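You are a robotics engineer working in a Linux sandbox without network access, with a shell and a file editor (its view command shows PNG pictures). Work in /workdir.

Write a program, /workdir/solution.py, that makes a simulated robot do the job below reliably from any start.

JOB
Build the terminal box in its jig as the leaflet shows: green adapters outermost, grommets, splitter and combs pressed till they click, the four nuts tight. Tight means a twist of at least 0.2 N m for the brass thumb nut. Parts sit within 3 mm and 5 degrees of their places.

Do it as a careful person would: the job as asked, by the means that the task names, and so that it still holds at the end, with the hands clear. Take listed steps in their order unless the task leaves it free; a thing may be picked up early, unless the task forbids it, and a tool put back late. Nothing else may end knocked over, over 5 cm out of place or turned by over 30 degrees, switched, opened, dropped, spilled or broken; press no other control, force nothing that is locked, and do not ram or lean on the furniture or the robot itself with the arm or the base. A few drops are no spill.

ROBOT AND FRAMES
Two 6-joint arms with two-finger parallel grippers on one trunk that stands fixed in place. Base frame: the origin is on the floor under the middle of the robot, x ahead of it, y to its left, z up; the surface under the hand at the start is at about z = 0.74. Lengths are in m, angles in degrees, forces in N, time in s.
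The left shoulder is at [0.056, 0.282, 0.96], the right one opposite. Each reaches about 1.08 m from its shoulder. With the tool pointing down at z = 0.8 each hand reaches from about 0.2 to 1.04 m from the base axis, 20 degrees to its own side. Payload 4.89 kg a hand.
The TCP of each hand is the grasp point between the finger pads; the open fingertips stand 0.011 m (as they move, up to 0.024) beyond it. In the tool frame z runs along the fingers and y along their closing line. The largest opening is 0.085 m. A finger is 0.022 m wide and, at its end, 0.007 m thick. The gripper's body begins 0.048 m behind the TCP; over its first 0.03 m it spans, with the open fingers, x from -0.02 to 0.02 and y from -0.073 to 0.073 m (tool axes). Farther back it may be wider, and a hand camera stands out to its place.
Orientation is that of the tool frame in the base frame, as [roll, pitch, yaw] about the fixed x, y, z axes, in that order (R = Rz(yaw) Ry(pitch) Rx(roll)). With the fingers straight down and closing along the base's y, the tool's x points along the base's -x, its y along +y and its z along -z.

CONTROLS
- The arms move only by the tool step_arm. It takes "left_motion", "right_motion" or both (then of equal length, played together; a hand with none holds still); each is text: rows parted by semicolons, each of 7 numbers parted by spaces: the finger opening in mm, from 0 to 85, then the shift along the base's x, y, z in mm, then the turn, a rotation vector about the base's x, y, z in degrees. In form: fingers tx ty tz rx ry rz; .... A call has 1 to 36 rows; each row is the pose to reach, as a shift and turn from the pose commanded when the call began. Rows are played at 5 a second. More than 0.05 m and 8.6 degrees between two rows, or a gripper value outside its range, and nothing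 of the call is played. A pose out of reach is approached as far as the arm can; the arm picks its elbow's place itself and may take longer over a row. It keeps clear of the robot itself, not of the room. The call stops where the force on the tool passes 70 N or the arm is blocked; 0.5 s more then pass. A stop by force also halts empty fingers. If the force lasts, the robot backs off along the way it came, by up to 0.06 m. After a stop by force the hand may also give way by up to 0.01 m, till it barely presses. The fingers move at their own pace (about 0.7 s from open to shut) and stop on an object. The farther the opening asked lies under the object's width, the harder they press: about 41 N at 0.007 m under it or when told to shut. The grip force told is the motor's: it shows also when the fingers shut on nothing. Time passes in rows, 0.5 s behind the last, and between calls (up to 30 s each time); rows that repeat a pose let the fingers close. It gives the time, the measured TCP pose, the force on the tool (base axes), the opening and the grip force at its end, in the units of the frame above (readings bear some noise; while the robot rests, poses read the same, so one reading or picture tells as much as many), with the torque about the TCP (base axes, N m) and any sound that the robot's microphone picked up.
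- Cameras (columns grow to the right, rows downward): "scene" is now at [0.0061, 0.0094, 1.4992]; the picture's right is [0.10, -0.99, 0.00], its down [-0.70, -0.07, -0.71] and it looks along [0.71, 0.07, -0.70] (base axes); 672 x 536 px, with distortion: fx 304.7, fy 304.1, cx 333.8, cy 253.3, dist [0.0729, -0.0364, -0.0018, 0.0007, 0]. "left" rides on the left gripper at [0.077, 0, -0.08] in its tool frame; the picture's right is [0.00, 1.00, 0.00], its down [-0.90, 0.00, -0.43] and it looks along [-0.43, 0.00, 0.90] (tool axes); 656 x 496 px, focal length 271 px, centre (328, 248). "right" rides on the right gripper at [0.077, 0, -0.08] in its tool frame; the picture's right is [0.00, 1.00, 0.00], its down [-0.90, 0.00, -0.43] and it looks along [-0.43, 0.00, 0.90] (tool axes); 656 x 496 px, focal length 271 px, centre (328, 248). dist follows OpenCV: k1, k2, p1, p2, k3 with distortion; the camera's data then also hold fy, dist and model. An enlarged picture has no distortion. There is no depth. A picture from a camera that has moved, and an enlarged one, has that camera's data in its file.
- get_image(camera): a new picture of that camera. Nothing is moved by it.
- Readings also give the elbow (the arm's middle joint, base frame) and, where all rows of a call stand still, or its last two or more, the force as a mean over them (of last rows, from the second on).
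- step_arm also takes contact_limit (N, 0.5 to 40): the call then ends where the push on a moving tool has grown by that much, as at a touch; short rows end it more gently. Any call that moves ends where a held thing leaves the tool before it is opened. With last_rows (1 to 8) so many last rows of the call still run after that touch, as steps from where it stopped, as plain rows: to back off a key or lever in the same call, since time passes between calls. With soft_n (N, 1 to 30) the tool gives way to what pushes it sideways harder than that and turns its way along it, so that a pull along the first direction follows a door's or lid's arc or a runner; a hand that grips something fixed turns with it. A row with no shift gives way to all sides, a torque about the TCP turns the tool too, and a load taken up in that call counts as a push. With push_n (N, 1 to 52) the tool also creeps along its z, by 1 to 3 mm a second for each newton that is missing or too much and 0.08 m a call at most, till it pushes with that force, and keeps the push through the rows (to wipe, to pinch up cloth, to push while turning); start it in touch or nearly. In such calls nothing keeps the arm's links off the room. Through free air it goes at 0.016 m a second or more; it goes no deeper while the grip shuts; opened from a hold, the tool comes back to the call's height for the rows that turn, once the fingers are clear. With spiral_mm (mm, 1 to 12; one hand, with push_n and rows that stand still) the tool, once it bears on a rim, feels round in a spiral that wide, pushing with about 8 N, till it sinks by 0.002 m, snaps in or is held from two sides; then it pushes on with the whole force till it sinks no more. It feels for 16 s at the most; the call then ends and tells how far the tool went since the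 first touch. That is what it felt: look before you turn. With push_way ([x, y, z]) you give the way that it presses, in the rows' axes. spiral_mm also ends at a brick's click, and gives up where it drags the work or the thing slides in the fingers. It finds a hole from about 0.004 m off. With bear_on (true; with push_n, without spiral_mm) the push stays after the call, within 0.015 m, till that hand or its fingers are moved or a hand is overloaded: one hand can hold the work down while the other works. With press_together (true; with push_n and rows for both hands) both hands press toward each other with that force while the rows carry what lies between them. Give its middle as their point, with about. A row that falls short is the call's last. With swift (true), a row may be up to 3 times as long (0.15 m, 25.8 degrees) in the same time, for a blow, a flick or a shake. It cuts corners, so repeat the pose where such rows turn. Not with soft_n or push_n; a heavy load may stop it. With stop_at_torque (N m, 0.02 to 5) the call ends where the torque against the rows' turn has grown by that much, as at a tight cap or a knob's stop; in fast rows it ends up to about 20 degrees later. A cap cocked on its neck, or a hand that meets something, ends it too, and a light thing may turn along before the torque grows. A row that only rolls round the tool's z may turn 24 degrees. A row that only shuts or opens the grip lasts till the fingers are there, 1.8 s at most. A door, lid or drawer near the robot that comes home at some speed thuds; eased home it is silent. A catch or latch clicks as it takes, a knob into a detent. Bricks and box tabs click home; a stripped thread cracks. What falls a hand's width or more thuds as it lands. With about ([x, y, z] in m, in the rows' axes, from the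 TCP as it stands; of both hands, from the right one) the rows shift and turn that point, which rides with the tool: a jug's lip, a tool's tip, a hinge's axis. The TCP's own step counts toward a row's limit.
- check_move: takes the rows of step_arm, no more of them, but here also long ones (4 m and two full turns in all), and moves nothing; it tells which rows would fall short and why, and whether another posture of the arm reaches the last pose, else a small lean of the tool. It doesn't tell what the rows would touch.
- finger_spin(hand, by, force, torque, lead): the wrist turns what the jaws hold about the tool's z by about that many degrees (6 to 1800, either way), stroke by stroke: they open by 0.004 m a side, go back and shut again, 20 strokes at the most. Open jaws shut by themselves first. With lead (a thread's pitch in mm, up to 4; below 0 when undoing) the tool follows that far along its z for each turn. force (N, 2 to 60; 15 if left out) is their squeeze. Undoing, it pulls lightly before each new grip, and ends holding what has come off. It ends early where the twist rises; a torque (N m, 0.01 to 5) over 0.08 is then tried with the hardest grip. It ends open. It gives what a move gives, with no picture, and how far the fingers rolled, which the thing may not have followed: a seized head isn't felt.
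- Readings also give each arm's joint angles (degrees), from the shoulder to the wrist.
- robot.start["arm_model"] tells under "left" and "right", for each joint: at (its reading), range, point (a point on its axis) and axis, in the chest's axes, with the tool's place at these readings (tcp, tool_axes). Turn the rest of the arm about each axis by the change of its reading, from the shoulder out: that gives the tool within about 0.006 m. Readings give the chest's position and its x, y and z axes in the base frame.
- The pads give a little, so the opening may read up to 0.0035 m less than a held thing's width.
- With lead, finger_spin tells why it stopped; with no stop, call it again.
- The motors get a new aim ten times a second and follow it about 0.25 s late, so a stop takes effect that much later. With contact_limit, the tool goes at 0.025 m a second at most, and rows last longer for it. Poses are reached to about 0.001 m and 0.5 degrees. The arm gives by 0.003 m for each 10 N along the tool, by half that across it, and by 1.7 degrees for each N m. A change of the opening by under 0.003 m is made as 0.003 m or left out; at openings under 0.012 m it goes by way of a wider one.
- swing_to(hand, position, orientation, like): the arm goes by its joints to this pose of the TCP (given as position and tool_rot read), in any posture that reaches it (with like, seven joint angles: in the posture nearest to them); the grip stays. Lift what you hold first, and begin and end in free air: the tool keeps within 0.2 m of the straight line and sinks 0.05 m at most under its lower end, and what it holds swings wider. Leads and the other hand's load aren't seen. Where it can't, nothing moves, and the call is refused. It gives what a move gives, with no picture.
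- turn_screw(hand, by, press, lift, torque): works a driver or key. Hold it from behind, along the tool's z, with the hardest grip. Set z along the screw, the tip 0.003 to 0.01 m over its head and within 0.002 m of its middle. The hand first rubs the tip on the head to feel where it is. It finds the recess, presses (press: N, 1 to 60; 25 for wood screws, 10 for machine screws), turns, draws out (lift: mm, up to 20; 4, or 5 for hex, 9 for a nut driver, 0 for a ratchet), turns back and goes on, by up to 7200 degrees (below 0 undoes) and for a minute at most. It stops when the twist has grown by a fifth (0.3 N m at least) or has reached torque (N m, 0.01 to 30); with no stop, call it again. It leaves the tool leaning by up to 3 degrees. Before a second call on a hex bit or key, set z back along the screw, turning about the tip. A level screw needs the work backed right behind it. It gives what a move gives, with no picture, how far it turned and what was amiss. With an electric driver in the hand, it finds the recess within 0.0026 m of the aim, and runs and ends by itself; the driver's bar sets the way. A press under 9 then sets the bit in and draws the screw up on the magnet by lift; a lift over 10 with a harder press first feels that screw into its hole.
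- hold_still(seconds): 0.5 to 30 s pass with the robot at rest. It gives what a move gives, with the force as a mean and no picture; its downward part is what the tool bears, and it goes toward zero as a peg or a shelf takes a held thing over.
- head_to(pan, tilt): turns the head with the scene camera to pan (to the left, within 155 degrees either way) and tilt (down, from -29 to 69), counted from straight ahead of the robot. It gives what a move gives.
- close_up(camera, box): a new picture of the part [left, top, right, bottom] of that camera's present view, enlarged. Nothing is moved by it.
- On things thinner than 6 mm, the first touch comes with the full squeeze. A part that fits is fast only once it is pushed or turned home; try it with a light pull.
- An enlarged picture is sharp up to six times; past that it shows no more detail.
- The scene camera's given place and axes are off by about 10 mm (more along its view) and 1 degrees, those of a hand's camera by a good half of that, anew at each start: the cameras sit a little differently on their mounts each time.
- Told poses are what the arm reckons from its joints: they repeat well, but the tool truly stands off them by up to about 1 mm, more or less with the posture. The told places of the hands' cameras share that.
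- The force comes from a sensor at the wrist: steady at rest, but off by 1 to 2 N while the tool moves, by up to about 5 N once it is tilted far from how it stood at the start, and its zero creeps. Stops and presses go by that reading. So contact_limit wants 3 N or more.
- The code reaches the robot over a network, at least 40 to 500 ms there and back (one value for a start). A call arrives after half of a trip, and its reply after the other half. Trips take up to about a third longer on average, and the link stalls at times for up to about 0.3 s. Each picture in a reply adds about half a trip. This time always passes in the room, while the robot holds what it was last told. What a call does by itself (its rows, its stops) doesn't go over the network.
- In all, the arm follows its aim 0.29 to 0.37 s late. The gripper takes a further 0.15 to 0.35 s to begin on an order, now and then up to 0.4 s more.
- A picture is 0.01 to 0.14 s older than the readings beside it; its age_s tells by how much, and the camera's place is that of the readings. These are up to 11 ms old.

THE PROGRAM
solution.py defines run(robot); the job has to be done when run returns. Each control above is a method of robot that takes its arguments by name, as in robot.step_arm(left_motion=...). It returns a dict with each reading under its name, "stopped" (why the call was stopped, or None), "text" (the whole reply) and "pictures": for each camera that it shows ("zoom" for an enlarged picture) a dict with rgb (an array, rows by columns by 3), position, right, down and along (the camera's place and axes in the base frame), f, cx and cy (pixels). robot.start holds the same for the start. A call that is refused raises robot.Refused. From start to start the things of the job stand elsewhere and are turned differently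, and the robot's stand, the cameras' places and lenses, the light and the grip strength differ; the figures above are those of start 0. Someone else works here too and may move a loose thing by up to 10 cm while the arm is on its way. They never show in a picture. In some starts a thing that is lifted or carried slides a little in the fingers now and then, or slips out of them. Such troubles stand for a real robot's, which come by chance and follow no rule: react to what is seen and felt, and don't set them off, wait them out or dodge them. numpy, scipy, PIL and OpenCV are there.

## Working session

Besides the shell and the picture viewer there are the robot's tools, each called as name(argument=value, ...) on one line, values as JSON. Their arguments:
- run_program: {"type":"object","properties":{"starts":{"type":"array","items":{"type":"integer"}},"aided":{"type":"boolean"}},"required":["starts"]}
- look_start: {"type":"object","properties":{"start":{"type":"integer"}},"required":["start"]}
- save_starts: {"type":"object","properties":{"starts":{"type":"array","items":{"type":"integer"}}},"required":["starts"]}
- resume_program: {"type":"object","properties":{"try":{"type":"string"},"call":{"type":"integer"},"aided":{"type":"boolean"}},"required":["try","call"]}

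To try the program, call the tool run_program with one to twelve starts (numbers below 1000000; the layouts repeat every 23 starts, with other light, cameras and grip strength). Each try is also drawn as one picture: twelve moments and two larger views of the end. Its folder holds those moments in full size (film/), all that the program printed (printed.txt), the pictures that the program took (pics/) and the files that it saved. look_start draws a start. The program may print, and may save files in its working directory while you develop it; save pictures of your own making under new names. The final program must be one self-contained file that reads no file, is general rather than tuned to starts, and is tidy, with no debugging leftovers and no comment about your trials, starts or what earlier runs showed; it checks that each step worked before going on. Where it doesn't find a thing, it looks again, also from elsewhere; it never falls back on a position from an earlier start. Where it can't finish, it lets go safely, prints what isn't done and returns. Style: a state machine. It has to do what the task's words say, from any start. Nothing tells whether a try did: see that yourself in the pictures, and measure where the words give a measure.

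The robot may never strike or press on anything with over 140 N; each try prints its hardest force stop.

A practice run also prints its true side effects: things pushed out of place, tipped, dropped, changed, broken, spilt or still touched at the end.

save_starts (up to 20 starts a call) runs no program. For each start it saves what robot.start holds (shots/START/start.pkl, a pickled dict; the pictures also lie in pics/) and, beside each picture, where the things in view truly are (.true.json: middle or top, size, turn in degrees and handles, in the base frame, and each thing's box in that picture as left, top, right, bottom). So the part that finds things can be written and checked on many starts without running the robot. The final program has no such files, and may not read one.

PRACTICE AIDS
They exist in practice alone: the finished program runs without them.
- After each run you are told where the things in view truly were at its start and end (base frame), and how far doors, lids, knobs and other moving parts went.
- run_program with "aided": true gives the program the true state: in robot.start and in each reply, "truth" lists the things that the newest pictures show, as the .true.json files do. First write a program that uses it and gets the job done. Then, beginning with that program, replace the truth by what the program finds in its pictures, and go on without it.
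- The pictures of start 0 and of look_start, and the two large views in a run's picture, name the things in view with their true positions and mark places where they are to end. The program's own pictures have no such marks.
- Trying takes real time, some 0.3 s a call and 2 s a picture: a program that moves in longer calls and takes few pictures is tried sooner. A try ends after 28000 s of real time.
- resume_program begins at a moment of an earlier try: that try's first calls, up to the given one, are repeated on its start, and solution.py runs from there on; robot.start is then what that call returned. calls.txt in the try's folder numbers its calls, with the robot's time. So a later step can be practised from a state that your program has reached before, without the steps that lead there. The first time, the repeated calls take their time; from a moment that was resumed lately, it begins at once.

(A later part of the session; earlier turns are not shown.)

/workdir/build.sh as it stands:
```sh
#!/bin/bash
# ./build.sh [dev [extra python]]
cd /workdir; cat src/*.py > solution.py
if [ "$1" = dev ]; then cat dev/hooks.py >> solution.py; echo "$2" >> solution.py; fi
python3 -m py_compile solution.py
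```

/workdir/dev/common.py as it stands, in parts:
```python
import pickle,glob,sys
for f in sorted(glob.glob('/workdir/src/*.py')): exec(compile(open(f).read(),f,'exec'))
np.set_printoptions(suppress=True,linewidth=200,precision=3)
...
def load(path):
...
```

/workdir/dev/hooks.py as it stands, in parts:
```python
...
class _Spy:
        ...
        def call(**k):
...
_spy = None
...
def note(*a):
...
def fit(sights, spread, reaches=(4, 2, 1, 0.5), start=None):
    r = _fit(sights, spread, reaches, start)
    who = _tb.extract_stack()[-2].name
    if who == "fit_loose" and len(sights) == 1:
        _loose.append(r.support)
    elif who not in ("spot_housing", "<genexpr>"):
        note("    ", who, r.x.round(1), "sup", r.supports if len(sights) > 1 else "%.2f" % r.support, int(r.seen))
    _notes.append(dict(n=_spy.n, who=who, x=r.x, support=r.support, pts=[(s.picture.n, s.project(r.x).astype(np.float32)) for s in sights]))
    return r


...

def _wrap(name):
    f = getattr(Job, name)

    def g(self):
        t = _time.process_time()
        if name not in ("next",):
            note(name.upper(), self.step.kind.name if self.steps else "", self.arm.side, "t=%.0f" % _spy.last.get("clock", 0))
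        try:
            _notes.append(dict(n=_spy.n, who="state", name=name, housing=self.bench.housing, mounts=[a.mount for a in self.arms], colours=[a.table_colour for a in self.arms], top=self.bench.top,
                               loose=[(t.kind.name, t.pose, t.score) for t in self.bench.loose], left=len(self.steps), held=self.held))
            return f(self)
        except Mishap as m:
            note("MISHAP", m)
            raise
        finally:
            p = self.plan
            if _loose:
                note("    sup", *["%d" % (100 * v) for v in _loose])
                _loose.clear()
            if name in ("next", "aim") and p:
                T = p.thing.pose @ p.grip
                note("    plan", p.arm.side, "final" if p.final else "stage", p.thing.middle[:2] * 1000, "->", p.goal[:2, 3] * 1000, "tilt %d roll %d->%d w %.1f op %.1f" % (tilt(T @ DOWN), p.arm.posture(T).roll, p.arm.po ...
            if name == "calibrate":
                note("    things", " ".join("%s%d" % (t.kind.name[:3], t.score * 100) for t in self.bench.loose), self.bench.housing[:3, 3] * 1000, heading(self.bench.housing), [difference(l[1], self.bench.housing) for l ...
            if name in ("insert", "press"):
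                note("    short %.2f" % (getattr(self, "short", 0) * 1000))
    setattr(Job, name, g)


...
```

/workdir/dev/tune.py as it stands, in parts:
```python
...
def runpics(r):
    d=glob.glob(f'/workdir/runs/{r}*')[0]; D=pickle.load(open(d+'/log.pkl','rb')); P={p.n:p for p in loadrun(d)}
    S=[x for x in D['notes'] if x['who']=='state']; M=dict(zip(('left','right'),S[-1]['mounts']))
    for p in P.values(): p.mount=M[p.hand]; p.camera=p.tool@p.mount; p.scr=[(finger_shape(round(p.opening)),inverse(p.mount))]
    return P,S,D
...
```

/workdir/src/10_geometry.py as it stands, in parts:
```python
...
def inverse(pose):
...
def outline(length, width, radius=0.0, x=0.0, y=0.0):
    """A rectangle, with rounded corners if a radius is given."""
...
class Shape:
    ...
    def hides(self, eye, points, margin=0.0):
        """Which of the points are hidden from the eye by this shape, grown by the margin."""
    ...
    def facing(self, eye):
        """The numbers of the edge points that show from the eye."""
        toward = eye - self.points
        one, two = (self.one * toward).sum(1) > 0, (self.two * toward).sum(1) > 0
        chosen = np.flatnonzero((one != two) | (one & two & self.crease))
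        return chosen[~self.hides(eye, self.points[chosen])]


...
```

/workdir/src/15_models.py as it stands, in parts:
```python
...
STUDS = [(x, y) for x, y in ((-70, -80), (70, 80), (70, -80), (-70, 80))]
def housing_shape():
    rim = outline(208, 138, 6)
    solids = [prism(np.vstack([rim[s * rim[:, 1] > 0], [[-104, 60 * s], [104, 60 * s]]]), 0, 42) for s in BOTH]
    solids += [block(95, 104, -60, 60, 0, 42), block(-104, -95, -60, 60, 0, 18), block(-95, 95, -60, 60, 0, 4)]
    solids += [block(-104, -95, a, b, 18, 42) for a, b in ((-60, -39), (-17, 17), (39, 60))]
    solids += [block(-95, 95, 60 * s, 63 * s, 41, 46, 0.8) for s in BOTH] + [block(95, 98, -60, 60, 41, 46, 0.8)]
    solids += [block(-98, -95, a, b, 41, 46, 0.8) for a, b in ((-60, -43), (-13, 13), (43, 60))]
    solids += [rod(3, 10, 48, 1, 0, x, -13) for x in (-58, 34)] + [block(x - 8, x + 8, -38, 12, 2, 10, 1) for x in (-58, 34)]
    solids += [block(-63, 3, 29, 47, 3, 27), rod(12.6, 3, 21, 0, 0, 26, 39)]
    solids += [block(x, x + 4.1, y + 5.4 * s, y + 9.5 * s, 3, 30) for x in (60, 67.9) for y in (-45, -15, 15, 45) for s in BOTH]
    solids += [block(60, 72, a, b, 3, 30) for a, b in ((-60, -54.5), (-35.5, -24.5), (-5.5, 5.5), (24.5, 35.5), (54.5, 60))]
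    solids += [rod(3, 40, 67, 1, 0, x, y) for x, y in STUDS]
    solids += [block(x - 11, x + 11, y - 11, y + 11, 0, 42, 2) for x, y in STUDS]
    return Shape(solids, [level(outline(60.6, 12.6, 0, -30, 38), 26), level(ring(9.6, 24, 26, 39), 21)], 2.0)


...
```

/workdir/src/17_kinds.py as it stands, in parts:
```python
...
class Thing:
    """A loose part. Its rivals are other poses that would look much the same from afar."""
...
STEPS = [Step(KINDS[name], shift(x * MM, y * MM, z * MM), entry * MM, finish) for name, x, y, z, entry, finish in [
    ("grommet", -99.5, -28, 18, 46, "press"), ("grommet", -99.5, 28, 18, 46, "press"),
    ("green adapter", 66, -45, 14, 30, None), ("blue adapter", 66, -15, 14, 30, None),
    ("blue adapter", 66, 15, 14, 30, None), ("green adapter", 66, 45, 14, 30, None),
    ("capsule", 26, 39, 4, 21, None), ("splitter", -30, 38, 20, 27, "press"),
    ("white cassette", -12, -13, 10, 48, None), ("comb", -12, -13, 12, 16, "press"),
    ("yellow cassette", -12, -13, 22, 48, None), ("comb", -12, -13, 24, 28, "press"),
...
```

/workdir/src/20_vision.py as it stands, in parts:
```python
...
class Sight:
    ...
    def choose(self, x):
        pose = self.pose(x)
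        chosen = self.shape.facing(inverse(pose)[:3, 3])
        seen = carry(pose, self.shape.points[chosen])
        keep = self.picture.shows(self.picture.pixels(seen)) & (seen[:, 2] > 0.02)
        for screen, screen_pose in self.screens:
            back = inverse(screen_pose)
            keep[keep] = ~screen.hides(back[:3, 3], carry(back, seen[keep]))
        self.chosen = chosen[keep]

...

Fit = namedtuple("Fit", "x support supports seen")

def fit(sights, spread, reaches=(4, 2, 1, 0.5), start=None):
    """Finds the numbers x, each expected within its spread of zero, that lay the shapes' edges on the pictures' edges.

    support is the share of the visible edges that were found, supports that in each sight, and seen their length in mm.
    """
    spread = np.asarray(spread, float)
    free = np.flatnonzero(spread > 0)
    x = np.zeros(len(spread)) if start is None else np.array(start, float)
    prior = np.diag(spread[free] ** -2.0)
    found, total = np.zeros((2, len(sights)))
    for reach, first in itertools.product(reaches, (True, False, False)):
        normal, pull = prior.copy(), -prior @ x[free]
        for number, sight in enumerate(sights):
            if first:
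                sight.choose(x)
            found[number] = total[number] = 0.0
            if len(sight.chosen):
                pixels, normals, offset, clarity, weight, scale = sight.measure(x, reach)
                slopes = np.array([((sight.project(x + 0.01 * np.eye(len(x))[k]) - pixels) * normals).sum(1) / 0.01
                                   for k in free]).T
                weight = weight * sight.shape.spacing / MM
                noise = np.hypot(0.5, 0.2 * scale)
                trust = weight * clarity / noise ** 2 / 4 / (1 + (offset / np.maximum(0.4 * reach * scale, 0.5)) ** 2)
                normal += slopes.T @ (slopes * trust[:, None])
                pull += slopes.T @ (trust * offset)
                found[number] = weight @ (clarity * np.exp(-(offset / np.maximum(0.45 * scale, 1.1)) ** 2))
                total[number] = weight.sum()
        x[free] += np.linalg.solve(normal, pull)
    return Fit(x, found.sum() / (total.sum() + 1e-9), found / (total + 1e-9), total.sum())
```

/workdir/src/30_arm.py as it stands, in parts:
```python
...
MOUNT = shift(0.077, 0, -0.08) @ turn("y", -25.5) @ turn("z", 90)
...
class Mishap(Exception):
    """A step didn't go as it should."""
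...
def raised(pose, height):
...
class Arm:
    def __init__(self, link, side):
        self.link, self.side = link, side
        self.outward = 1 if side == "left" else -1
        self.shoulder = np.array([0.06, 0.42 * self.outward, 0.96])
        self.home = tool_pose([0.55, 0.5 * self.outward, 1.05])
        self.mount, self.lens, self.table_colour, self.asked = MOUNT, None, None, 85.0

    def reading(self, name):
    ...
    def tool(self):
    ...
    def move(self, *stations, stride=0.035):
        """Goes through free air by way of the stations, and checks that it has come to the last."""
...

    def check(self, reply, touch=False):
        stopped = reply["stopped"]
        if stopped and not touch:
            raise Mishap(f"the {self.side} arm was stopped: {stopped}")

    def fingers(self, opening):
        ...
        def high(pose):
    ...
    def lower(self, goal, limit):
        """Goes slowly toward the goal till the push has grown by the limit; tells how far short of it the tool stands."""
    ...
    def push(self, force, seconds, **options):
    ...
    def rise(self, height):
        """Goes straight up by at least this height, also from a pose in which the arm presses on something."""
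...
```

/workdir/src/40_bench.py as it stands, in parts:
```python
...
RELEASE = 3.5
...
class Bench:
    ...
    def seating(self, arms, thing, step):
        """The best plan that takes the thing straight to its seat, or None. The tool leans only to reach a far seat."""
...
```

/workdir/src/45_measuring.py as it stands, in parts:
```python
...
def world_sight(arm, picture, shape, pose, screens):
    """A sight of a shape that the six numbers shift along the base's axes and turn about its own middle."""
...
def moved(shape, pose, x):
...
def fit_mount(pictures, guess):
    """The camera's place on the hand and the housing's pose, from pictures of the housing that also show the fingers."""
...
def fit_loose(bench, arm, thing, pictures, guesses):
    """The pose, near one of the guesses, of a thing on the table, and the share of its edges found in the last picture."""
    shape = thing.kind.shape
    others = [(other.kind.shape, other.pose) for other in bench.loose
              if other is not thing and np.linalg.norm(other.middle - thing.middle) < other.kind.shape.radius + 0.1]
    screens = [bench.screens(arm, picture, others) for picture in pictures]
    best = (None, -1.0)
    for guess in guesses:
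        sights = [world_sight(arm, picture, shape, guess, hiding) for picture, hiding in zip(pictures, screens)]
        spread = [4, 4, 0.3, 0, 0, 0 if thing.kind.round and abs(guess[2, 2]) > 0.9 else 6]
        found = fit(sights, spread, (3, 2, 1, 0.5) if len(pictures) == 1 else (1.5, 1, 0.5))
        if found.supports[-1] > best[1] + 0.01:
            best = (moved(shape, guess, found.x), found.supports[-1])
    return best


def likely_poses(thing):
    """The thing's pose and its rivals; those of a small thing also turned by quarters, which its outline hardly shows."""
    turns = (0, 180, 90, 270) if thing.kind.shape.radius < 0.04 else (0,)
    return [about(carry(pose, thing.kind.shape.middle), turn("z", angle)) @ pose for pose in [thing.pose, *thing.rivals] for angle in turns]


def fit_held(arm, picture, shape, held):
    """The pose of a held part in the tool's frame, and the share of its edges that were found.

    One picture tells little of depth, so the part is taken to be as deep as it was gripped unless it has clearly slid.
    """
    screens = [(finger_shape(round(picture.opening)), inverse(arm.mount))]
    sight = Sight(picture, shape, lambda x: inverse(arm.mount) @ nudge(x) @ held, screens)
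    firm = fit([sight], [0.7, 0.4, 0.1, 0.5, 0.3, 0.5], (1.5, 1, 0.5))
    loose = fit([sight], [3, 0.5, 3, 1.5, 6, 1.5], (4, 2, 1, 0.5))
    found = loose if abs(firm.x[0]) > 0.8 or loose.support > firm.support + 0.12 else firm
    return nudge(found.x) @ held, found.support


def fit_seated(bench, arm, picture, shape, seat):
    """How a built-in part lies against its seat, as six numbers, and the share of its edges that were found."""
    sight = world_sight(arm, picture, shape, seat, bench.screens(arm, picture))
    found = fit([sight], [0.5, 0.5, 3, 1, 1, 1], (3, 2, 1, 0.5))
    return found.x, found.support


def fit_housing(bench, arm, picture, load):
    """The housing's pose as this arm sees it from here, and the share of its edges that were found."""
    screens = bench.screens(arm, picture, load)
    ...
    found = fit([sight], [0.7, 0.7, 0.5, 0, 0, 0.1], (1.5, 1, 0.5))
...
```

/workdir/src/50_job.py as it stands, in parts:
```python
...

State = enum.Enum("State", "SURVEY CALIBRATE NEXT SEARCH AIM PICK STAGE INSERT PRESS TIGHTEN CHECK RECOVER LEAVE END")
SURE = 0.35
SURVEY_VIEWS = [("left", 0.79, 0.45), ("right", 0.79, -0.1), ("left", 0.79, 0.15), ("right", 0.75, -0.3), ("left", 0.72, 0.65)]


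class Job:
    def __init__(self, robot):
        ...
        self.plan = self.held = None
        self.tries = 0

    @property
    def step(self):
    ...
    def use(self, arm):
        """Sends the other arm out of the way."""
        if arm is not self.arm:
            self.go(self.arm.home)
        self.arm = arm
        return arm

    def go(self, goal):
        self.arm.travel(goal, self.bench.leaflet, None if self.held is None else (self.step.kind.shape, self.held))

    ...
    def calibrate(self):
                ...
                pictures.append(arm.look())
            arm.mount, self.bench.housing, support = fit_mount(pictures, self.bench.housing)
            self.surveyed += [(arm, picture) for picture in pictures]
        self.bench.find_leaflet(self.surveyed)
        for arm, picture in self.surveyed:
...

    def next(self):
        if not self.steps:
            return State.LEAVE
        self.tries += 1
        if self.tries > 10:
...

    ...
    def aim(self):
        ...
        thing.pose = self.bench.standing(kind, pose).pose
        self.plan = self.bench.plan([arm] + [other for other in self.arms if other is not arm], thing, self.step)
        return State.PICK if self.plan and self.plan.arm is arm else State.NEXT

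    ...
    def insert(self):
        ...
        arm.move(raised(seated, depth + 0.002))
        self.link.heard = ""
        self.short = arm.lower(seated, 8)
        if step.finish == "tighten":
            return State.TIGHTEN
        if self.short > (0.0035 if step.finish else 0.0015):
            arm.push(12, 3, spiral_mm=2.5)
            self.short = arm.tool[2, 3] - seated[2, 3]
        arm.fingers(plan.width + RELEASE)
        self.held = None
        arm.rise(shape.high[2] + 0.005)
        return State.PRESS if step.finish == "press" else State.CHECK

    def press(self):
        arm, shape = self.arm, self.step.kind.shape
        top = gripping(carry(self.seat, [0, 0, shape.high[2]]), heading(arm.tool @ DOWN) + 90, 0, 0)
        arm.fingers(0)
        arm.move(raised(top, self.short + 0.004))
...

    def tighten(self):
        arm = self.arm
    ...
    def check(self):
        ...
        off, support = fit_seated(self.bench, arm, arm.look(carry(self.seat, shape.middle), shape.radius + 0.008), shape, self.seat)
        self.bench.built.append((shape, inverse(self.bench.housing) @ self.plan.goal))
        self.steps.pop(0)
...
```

```bash
cd /workdir && python3 - <<'E'
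import pickle
D=pickle.load(open('runs/010_start0/log.pkl','rb'))
for n in (498,500,521,323,343,60):
    e=D['log'][n-1]; print(n,e['call'],{k:v for k,v in e['reply'].items() if not k.startswith(('left_','right_','chest','head ','text'))}, e['reply']['left_torque'])
for e in D['log']:
    if 'contact_limit' in e['args'] and 'insert' in e['where']:
        h='left' if 'left_motion' in e['args'] else 'right'; print(e['n'],e['reply'][h+'_force'],e['reply'][h+'_torque'],e['reply']['stopped'])
E
```

```text
498 finger_spin {'stopped': None, 'clock': 1161.1, 'fingers rolled': 1060.0, 'strokes': 7} [0.04, 0.02, 0.02]
500 finger_spin {'stopped': 'the twist at the wrist rose to the torque asked for', 'clock': 1272.1, 'fingers rolled': 408.0, 'strokes': 5} [0.11, 0.19, 0.05]
521 finger_spin {'stopped': 'the twist at the wrist rose to the torque asked for', 'clock': 1330.9, 'fingers rolled': 142.0, 'strokes': 4} [0.0, -0.01, 0.03]
323 step_arm {'stopped': None, 'clock': 723.6, "left joints allow a turn about the tool's z of": [90.0, -250.0], 'the left tool went since the first touch': [-0.001, 0.0012, -0.001]} [0.06, -0.07, 1.68]
343 step_arm {'stopped': 'stopped in row 15 (left hand): it sank and bears again, or is held from two sides; the commanded pose is now the measured one', 'clock': 768.9, "left joints allow a turn about the tool's z of": [180.0, -160.0], 'the left tool went since the first touch': [-0.0025, 0.0007, 0.0003], 'stopped in row 15 (left hand)': 'it sank and bears again, or is held from two sides; the commanded pose is now the measured one'} [0.04, -0.01, 0.04]
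60 step_arm {'stopped': None, 'clock': 159.0, "left joints allow a turn about the tool's z of": [180.0, -160.0], 'heard': 'snap'} [0.13, 0.31, -0.01]
53 [-0.8, 0.6, 3.9] [-0.04, -0.01, 0.02] None
153 [-0.5, 0.0, 5.7] [0.06, 0.05, 0.02] None
178 [-0.5, -0.1, 0.0] [0.02, -0.06, 0.02] None
198 [-0.3, -0.4, 0.5] [0.07, -0.05, 0.01] None
217 [-0.8, -1.5, 1.8] [0.06, -0.04, 0.0] None
238 [0.9, -1.3, 0.4] [0.18, 0.16, -0.01] None
258 [0.3, -0.6, 1.2] [0.09, 0.08, 0.04] None
296 [0.1, 0.5, 3.3] [0.01, 0.07, 0.02] None
322 [-0.6, -0.6, 4.0] [0.44, -0.07, 0.0] None
342 [0.5, -0.1, 1.1] [0.04, 0.06, 0.05] stopped in row 4 (left hand): the force on the tool changed by as much as was asked; the commanded pose now lies on the row's line, as far along as the tool got
368 [-2.1, 0.0, 4.5] [0.1, -0.15, 0.02] None
391 [-1.4, -0.1, 8.0] [-0.02, -0.04, 0.02] None
433 [-2.0, 0.2, 5.6] [0.03, -0.06, 0.1] None
456 [0.5, 0.2, -0.1] [-0.11, 0.03, -0.01] None
478 [-0.6, -0.3, -0.5] [0.3, 0.18, 0.08] None
497 [-0.7, 0.0, 0.6] [0.05, -0.07, 0.02] stopped in row 5 (left hand): the force on the tool changed by as much as was asked; the commanded pose now lies on the row's line, as far along as the tool got
520 [-2.3, 2.5, 10.3] [0.1, 0.17, 0.04] stopped in row 5 (left hand): the force on the tool changed by as much as was asked; the commanded pose now lies on the row's line, as far along as the tool got
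544 [-0.3, 0.4, 1.7] [-0.02, 0.07, 0.03] stopped in row 6 (left hand): the force on the tool changed by as much as was asked; the commanded pose now lies on the row's line, as far along as the tool got
567 [0.5, 2.1, -0.2] [-0.04, 0.01, -0.02] stopped in row 4 (left hand): the force on the tool changed by as much as was asked; the commanded pose now lies on the row's line, as far along as the tool got
```

```bash
cd /workdir && cat > dev/ed.py <<'E'
def sub(f,a,b,new):
    s=open(f).read(); i=s.index(a); j=s.index(b,i) if b else len(s); open(f,'w').write(s[:i]+new+s[j:])
def rep(f,a,b):
    s=open(f).read(); assert a in s,a; open(f,'w').write(s.replace(a,b))
GEO,MOD,KIN,VIS,FIN,ARM,BEN,MEA,JOB=['/workdir/src/'+n+'.py' for n in '10_geometry 15_models 17_kinds 20_vision 25_finding 30_arm 40_bench 45_measuring 50_job'.split()]
HOOK='/workdir/dev/hooks.py'
E
python3 - <<'E'
exec(open('/workdir/dev/ed.py').read())
rep(GEO,'''        """The numbers of the edge points that show from the eye."""''','''        """The numbers of the edge points that show from the eye, and which of them lie on an outline."""''')
rep(GEO,'''        return chosen[~self.hides(eye, self.points[chosen])]''','''        chosen = chosen[~self.hides(eye, self.points[chosen])]
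        return chosen, (one != two)[chosen]''')
rep(VIS,'chosen = self.shape.facing(','chosen, outer = self.shape.facing(')
rep(VIS,'self.chosen = chosen[keep]','self.chosen, self.outer = chosen[keep], outer[keep]')
rep(VIS,'"x support supports seen"','"x support supports seen evidence"')
rep(VIS,'''and seen their length in mm.
''','''and seen their length in mm.
    evidence weighs one reading of a picture against another: edges found closely, less those that should have shown.
''')
rep(VIS,'found, total = np.zeros((2, len(sights)))','found, total, evidence = np.zeros((3, len(sights)))')
rep(VIS,'found[number] = total[number] = 0.0','found[number] = total[number] = evidence[number] = 0.0')
rep(VIS,'''                total[number] = weight.sum()
''','''                total[number] = weight.sum()
                close = clarity * np.exp(-(offset / np.maximum(0.25 * scale, 1.1)) ** 2)
                evidence[number] = weight @ (close - (1 - close) * np.where(sight.outer, 1.0, 0.3))
''')
rep(VIS,'total.sum())\n','total.sum(), evidence.sum())\n')
sub(MEA,'    best = (None, -1.0)','def likely_poses','''    fits = []
    for guess in guesses:
        sights = [world_sight(arm, picture, shape, guess, hiding) for picture, hiding in zip(pictures, screens)]
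        spread = [4, 4, 0.3, 0, 0, 0 if thing.kind.round and abs(guess[2, 2]) > 0.9 else 6]
        fits.append((fit(sights, spread, (3, 2, 1, 0.5) if len(pictures) == 1 else (1.5, 1, 0.5)), guess))
    most = max(found.evidence for found, _ in fits)
    found, guess = next(one for one in fits if one[0].evidence > most - 5)
    return moved(shape, guess, found.x), found.supports[-1]


''')
rep(MOD,'-38, 12, 2, 10, 1)','-38, 12, 2, 12, 1)')
sub(KIN,'    ("white cassette", -12',None,'''    ("white cassette", -12, -13, 12, 48, None), ("comb", -12, -13, 14, 17.2, "press"),
    ("yellow cassette", -12, -13, 24, 48, None), ("comb", -12, -13, 26, 29.2, "press"),
    ("lid", -12, -13, 36, 48, None), ("gasket", 0, 0, 42, 46, None), ("cover", 0, 0, 50, 67, None),
    *[("nut", x, y, 58, 67, "thread") for x, y in STUDS]]]


''')
rep(ARM,'''        self.mount, self.lens, self.table_colour, self.asked = MOUNT, None, None, 85.0''','''        self.mount, self.lens, self.table_colour, self.asked = MOUNT, None, None, 85.0
        self.bias = np.eye(4)''')
rep(JOB,'"SURVEY CALIBRATE NEXT SEARCH AIM PICK STAGE INSERT PRESS TIGHTEN CHECK RECOVER LEAVE END"','"SURVEY CALIBRATE NEXT SEARCH AIM PICK STAGE INSERT PRESS THREAD CHECK TIGHTEN RECOVER LEAVE END"')
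rep(JOB,'''            arm.mount, self.bench.housing, support = fit_mount(pictures, self.bench.housing)
''','''            arm.mount, self.bench.housing, support = fit_mount(pictures, self.bench.housing)
            self.housings[arm] = self.bench.housing
''')
rep(ARM,'''
        self.bias = np.eye(4)''','')
rep(JOB,'''        self.tries = 0

    @property''','''        self.tries, self.housings, self.slack = 0, {}, [step for step in STEPS if step.finish == "thread"]

    @property''')
rep(JOB,'''        self.arm = arm
        return arm''','''        self.arm, self.bench.housing = arm, self.housings.get(arm, self.bench.housing)
        return arm''')
rep(JOB,'''        if not self.steps:
            return State.LEAVE
''','''        if not self.steps:
            return State.TIGHTEN if self.slack else State.LEAVE
''')
sub(JOB,'        self.link.heard = ""','    def press','''        self.link.heard = ""
        slack = SLACK[step.finish]
        self.short = arm.lower(seated, 8)
        if self.short > slack:
            arm.push(12, 3, **(dict(spiral_mm=2.5) if self.short > depth - 0.003 else {}))
            self.short = arm.tool[2, 3] - seated[2, 3]
        if self.short > slack:
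            raise Mishap(f"the {step.kind.name} doesn't go in")
        arm.fingers(plan.width + RELEASE)
        self.held = None
        if step.finish == "thread":
            return State.THREAD
        arm.rise(shape.high[2] + 0.005)
        return State.PRESS if step.finish == "press" else State.CHECK

''')
sub(JOB,'    def tighten','    def check','''    def spin(self, by, **options):
        reply = self.link.call("finger_spin", hand=self.arm.side, by=by, force=20, lead=1, **options)
        self.arm.asked = self.arm.opening
        return reply["fingers rolled"], reply["stopped"]

    def thread(self):
        """Runs the nut down, but not onto the cover: a single tight nut would lever its far side off the studs."""
        self.arm.fingers(self.plan.opening)
        self.arm.move(raised(self.seat @ self.plan.grip, 0.004), stride=0.01)
        left = 1440
        while left > 60:
            rolled, stopped = self.spin(left)
            left -= rolled
            if stopped or not rolled:
                break
        self.arm.rise(0.02)
        return State.CHECK

    def tighten(self):
        """Tightens the next nut. As that shifts the cover, a nut that has turned far is tried again after the others."""
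        step = self.slack[0]
        nut = Thing(step.kind, self.bench.housing @ step.seat)
        plan = self.bench.seating(self.preferred(), nut, step, built=True)
        arm = self.use(plan.arm)
        grasp = self.bench.housing @ step.seat @ inverse(nut.pose) @ plan.thing.pose @ plan.grip
        arm.asked = plan.opening
        self.go(raised(grasp, 0.02))
        if arm.lower(raised(grasp, 0.001), 6) > 0.002:
            raise Mishap("the fingers met something on their way to a nut")
        turned, stopped = 0.0, None
        while not stopped and turned < 2500:
            rolled, stopped = self.spin(900, torque=TORQUE)
            turned += max(rolled, 100 * (not stopped))
        arm.rise(0.02)
        self.slack = self.slack[1:] + [step] * (turned > 60)
        return State.NEXT

''')
rep(JOB,'''    def go(self, goal):''','''    def preferred(self):
        return sorted(self.arms, key=lambda arm: arm is not self.arm)

    def go(self, goal):''')
rep(JOB,'self.bench.plan([arm] + [other for other in self.arms if other is not arm], thing','self.bench.plan(self.preferred(), thing')
rep(JOB,'SURE = 0.35\n','SURE = 0.35\nTORQUE = 0.3\nSLACK = {None: 0.0015, "press": 0.0026, "thread": 0.0075}\n')
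rep(JOB,'self.bench.seating(self.preferred(), nut, step, built=True)','self.bench.seating(self.preferred(), nut, step)')
rep(JOB,'''        self.bench.built.append((shape, inverse(self.bench.housing) @ self.plan.goal))''','''        if self.step.finish != "thread":
            self.bench.built.append((shape, self.step.seat))''')
rep(HOOK,'_loose.append(r.support)','_loose.append((r.evidence, r.support))')
rep(HOOK,'''*["%d" % (100 * v) for v in _loose])''','''*["%d(%d)" % (e, 100 * v) for e, v in sorted({(round(e), round(v, 1)): (e, v) for e, v in _loose}.values(), reverse=True)[:4]])''')
rep(HOOK,'''note("    short %.2f" % (getattr(self, "short", 0) * 1000))''','''note("    short %.2f" % (getattr(self, "short", 0) * 1000), [e["reply"][self.arm.side + "_force"] for e in _spy.log if "contact_limit" in e["args"]][-1])''')
rep(HOOK,'''def _wrap(name):''','''def _wrap(name):''')
E
./build.sh dev
```

```text
(no output)
```

run_program(starts=[1,8], aided=true)

```text
start 1: the program ran to its end; ended at 1759 s after 579 calls; force stops 0; side effects: none; picture: runs/011_start1/film.png
truly, at the start (base frame, m): green duplex adapter middle [0.604, 0.186, 0.753], turned 25.0 degrees; blue duplex adapter middle [0.724, -0.265, 0.753], turned -118.0 degrees; blue duplex adapter middle [0.656, -0.381, 0.753], turned 110.0 degrees; green duplex adapter middle [0.973, -0.306, 0.753], turned -143.0 degrees; drying capsule middle [0.624, -0.061, 0.759], turned -134.0 degrees; white splice cassette middle [0.831, 0.539, 0.746], turned 2.0 degrees; yellow splice cassette middle [0.736, 0.324, 0.746], turned -89.0 degrees; cassette lid middle [0.957, 0.014, 0.744], turned 130.0 degrees; rim gasket middle [0.873, -0.162, 0.744], turned -12.0 degrees; housing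 cover middle [0.875, 0.347, 0.753], turned -89.0 degrees; cable grommet middle [0.64, -0.007, 0.749], turned 69.0 degrees; cable grommet middle [0.649, 0.393, 0.749], turned -162.0 degrees; mini splitter middle [0.634, 0.057, 0.746], turned 19.0 degrees; splice comb middle [0.622, 0.302, 0.744], turned 104.0 degrees; splice comb middle [0.695, 0.509, 0.744], turned 88.0 degrees; brass thumb nut middle [0.6, 0.457, 0.747], turned 154.0 degrees
truly, at the end (base frame, m): rim gasket middle [0.795, 0.1, 0.786], turned -91.0 degrees; housing cover middle [0.794, 0.101, 0.803], turned 90.0 degrees; brass thumb nut middle [0.875, 0.17, 0.805], turned 103.0 degrees; brass thumb nut middle [0.875, 0.03, 0.805], turned -32.0 degrees; brass thumb nut middle [0.715, 0.171, 0.805], turned -114.0 degrees; brass thumb nut middle [0.715, 0.031, 0.805], turned -164.0 degrees; boot guide middle [0.54, -0.755, 0.754], turned -90.0 degrees

start 8: the program ran to its end; ended at 421 s after 210 calls; force stops 0; side effects: none; picture: runs/011_start8/film.png
truly, at the start (base frame, m): green duplex adapter middle [0.722, 0.018, 0.753], turned 99.0 degrees; blue duplex adapter middle [0.891, -0.302, 0.753], turned 41.0 degrees; blue duplex adapter middle [0.808, -0.088, 0.753], turned -23.0 degrees; green duplex adapter middle [0.971, 0.193, 0.753], turned -63.0 degrees; drying capsule middle [0.854, -0.001, 0.759], turned -81.0 degrees; white splice cassette middle [0.783, 0.562, 0.746], turned -78.0 degrees; yellow splice cassette middle [0.741, 0.401, 0.746], turned -84.0 degrees; cassette lid middle [1.0, 0.052, 0.744], turned -71.0 degrees; rim gasket middle [1.036, -0.178, 0.744], turned 104.0 degrees; housing cover middle [0.946, 0.54, 0.753], turned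 98.0 degrees; cable grommet middle [0.96, 0.376, 0.749], turned 139.0 degrees; cable grommet middle [0.674, 0.34, 0.749], turned 35.0 degrees; mini splitter middle [0.693, 0.273, 0.746], turned 140.0 degrees; splice comb middle [0.831, 0.718, 0.744], turned -44.0 degrees; splice comb middle [0.674, 0.631, 0.744], turned -157.0 degrees; brass thumb nut middle [0.677, 0.15, 0.747], turned -129.0 degrees
truly, at the end (base frame, m): green duplex adapter middle [0.722, 0.018, 0.753], turned 99.0 degrees; blue duplex adapter middle [0.891, -0.302, 0.753], turned 41.0 degrees; blue duplex adapter middle [0.831, 0.134, 0.767], turned 90.0 degrees; green duplex adapter middle [0.8, 0.134, 0.767], turned -90.0 degrees; drying capsule middle [0.854, -0.001, 0.759], turned -81.0 degrees; white splice cassette middle [0.783, 0.562, 0.746], turned -78.0 degrees; yellow splice cassette middle [0.741, 0.401, 0.746], turned -84.0 degrees; cassette lid middle [1.0, 0.052, 0.744], turned -71.0 degrees; rim gasket middle [1.036, -0.178, 0.744], turned 104.0 degrees; housing cover middle [0.946, 0.54, 0.753], turned 98.0 degrees; cable grommet middle [0.817, 0.299, 0.77], turned 90.0 degrees; cable grommet middle [0.873, 0.299, 0.77], turned 90.0 degrees; mini splitter middle [0.693, 0.273, 0.746], turned 140.0 degrees; splice comb middle [0.831, 0.718, 0.744], turned -44.0 degrees; splice comb middle [0.674, 0.631, 0.744], turned -157.0 degrees; brass thumb nut middle [0.677, 0.15, 0.747], turned -129.0 degrees
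Not done: blue adapter
Not done: green adapter
Not done: capsule
Not done: splitter
Not done: white cassette
Not done: comb
Not done: yellow cassette
Not done: comb
Not done: lid
Not done: gasket
Not done: cover
Not done: nut
Not done: nut
Not done: nut
Not done: nut
```

```bash
cd /workdir && cat > dev/sum.py <<'E'
# sum.py RUN... : one line a step, with only the telling numbers
import sys,glob,re
for r in sys.argv[1:]:
  for d in sorted(glob.glob(f'/workdir/runs/{r}*')):
    print('==',d.split('/')[-1]); line=''
    for l in open(d+'/trace.txt'):
        n,rest=l.rstrip().split(' ',1); w=rest.split()
        if not w: continue
        if w[0]=='AIM': line+=' A'
        elif w[0] in('SEARCH','RECOVER','STAGE','LEAVE'): line+=' '+w[0][:3]+(n if w[0]!='STAGE' else '')
        elif w[0]=='TIGHTEN': line+=' T'
        elif w[0]=='MISHAP': line+=' !!'+n+' '.join(w[1:])[:90]+'!!'
        elif w[0]=='CHECK': kind=' '.join(w[1:-2])[:9]+' '+w[-2][0]
        elif w[0]=='sup': line+=w[1]
        elif w[0]=='short': line+=' sh'+w[1][:-1]
        elif w[0]=='fit_loose': line+=' p'+re.findall(r'0\.(\d+)\s*\]',rest)[-1].ljust(2,'0') if re.findall(r'0\.(\d+)\s*\]',rest) else ' p0'
        elif w[0] in('fit_held','fit_housing','fit_seated'):
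            x=[float(v) for v in rest[rest.index('[')+1:rest.index(']')].split()]; s=float(w[-2]) if w[-3]=='sup' else 0
            if w[0]=='fit_held':
                line+=' h%d'%(s*100)+('(%.1f %.1f %.0f)'%(x[0],x[2],x[4]) if abs(x[0])>1.2 or abs(x[2])>2 or abs(x[4])>3 else '')
            elif w[0]=='fit_housing': line+=' H%d'%(s*100)+('(%.1f %.1f %.1f)'%tuple(x[:3]) if max(map(abs,x))>.8 else '')
            else: print(n,kind,line,'= %d z%.1f'%(s*100,x[2])+(' xy%.1f,%.1f'%(x[0],x[1]) if max(abs(x[0]),abs(x[1]))>1 else '')+(' tilt%.0f'%max(abs(x[3]),abs(x[4])) if max(abs(x[3]),abs(x[4]))>1.5 else '')); line=''
        elif w[0]=='finger_spin': line+=' %s%s'%(rest.split('rolled: ')[1].split('.')[0],'!' if 'stopped' in rest else '')
        elif w[0]=='step_arm':
            if 'spiral' in rest: line+=' SPIRAL'
            elif 'push_n' in rest: line+=' P'
            if 'heard' in rest: line+='<'+rest.split('heard: ')[1][:12]+'>'
    print('  ',line)
E
python3 dev/sum.py 011; grep -n "" runs/011_start8/trace.txt | tail -42 | cut -c1-170 | head -24
```

```text
== 011_start1
[63] grommet l  A76(69) p59 STA h70 h80(0.5 -2.7 2) A98(86) p87 h64 h67(-1.4 0.9 2) H54 P sh1.5 P P<snap> sh1.6 = 86 z0.6
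[105] grommet l  A102(68) p47 STA h68 h83(-1.8 1.2 1) A100(81) p83 h65 h68 H48 P sh1.0 P<snap> sh1.0 = 83 z0.4
[124] green ada l  A100(63) p79 h74 h75 H48 sh0.5 = 78 z0.7
[144] blue adap r  A151(77) p80 h76 h77 H50 sh0.5 = 71 z0.7
[164] blue adap r  A124(71) p82 h72 h72 H49 sh0.0 = 73 z0.5
[201] green ada r  A151(84) p78 STA h78 h78 A112(68) p77 h71 h71 H45 sh0.4 = 79 z1.4
[221] capsule l  A83(78) p81 h73 h74 H47(0.9 -0.0 0.1) sh0.4 = 86 z1.0
[281] splitter l  A92(63) p65 STA h61 h63 A132(68) p74 STA h55 h48(-2.7 4.1 3) A33(66) p72 h48 h50(-2.4 1.9 4) H44 sh1.7 P P<snap> sh0.8 = 68 z-2.2 tilt4
[300] white cas l  A467(82) p74 h80 h80 H49 sh0.0 = 87 z0.4
[326] comb l  A173(85) p89 h74 h78 H43 sh1.6 P P<snap> sh2.2 = 89 z0.3
[345] yellow ca l  A439(81) p85 h73 h73 H50(1.1 -0.4 0.4) sh-0.0 = 82 z0.6
[370] comb l  A107(80) p89 h76 h80 H46 sh2.3 P<snap> sh2.4 = 90 z0.3
[407] lid l  A278(90) p63 STA h83 h86 A253(87) p72 h76 h76 H50 sh0.5 = 90 z1.1
[427] gasket l  A800(67) p70 h77 h81(-0.8 2.6 -1) H47(1.3 -0.3 -0.3) sh0.0 = 82 z0.7 xy-1.1,-0.3
[449] cover l  A915(79) p70 h76 h76 H0 sh0.4 = 80 z0.7
[472] nut l  A84(71) p74 h82 h84 H42 sh6.4 1060 380 = 79 z2.2
[496] nut l  A101(79) p82 h81 h84 H41 sh5.8 1040 400 = 80 z1.5
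[521] nut l  A82(74) p79 h81 h83 H38 sh6.0 1040 400 = 77 z1.5
[545] nut l  A75(70) p79 h81 h82 H44 sh5.7 1060 380 = 72 z2.7
    T 771! T 726! T 726! T 720! T 8! T 14! T 0! T 0! LEA[577]
== 011_start8
[80] grommet l  A88(74) p69 STA h62 h65 A63(62) p71 STA h73 h78 A108(89) p88 h66 h71 H61 sh1.3 P P<snap> sh1.3 = 85 z1.0
[121] grommet l  A98(75) p76 STA h85 h66(4.3 -7.8 4) A101(87) p89 h72 h72 H57 sh1.3 P<snap> sh1.0 = 85 z0.5
[158] green ada l  A133(71) p74 STA h78 h79 A128(71) p87 h81 h81 H55 sh0.4 = 84 z0.4
[177] blue adap l  A112(65) p82 h82 h84 H56 sh0.9 = 85 z0.7
    A124(75) A119(73) A122(74) A121(73) A123(74) A121(73) A124(74) A123(74) A126(75) A123(74) LEA[208]
94:[161]     sup 112(65) 112(65) -91(19) -116(11)
95:[161]     plan left final [808.01 -86.17] -> [829.78 134.97] tilt 0 roll 87->-10 w 27.4 op 39.4 cpu 0.8
96:[161] PICK blue adapter left t=342
97:[163]      fit_loose [0.1 0.1 0.8 0.  0.  0.1] sup [0.64 0.82] 492
98:[168] INSERT blue adapter left t=356
99:[170]      fit_held [ 0.5  0.1  0.   0.2 -0.1 -0.2] sup 0.82 220
100:[170]      fit_held [-0.2  0.1  0.9  0.2  0.2 -0.3] sup 0.84 221
101:[171]      fit_housing [ 0.5 -0.1  0.1  0.   0.   0. ] sup 0.56 3317
102:[175]     short 0.96 [-0.5, -0.4, 3.9]
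103:[175] CHECK blue adapter left t=370
104:[177]      fit_seated [ 0.2  0.4  0.7 -0.1  0.1 -0.3] sup 0.85 218
105:[177]     plan right stage [ 889.23 -302.98] -> [ 714.23 -152.98] tilt 0 roll -40->-27 w 18.0 op 30.0 cpu 0.0
106:[177] AIM blue adapter left t=371
107:[181]     sup 124(75) -100(17) -104(14) -107(15)
108:[181]     plan right stage [ 890.94 -301.95] -> [ 715.94 -151.95] tilt 0 roll -42->-29 w 18.0 op 30.0 cpu 0.0
109:[181] AIM blue adapter right t=381
110:[184]     sup 119(73) 118(73) -97(16) -108(15)
111:[184]     plan right stage [ 890.77 -301.63] -> [ 715.77 -151.63] tilt 0 roll -42->-29 w 18.0 op 30.0 cpu 0.0
112:[184] AIM blue adapter right t=384
113:[187]     sup 122(74) 120(73) -101(16) -104(16)
114:[187]     plan right stage [ 890.76 -301.67] -> [ 715.76 -151.67] tilt 0 roll -42->-29 w 18.0 op 30.0 cpu 0.0
115:[187] AIM blue adapter right t=388
116:[190]     sup 121(73) 118(73) -106(14) -110(15)
117:[190]     plan right stage [ 890.67 -301.95] -> [ 715.67 -151.95] tilt 0 roll -42->-29 w 18.0 op 30.0 cpu 0.0
```

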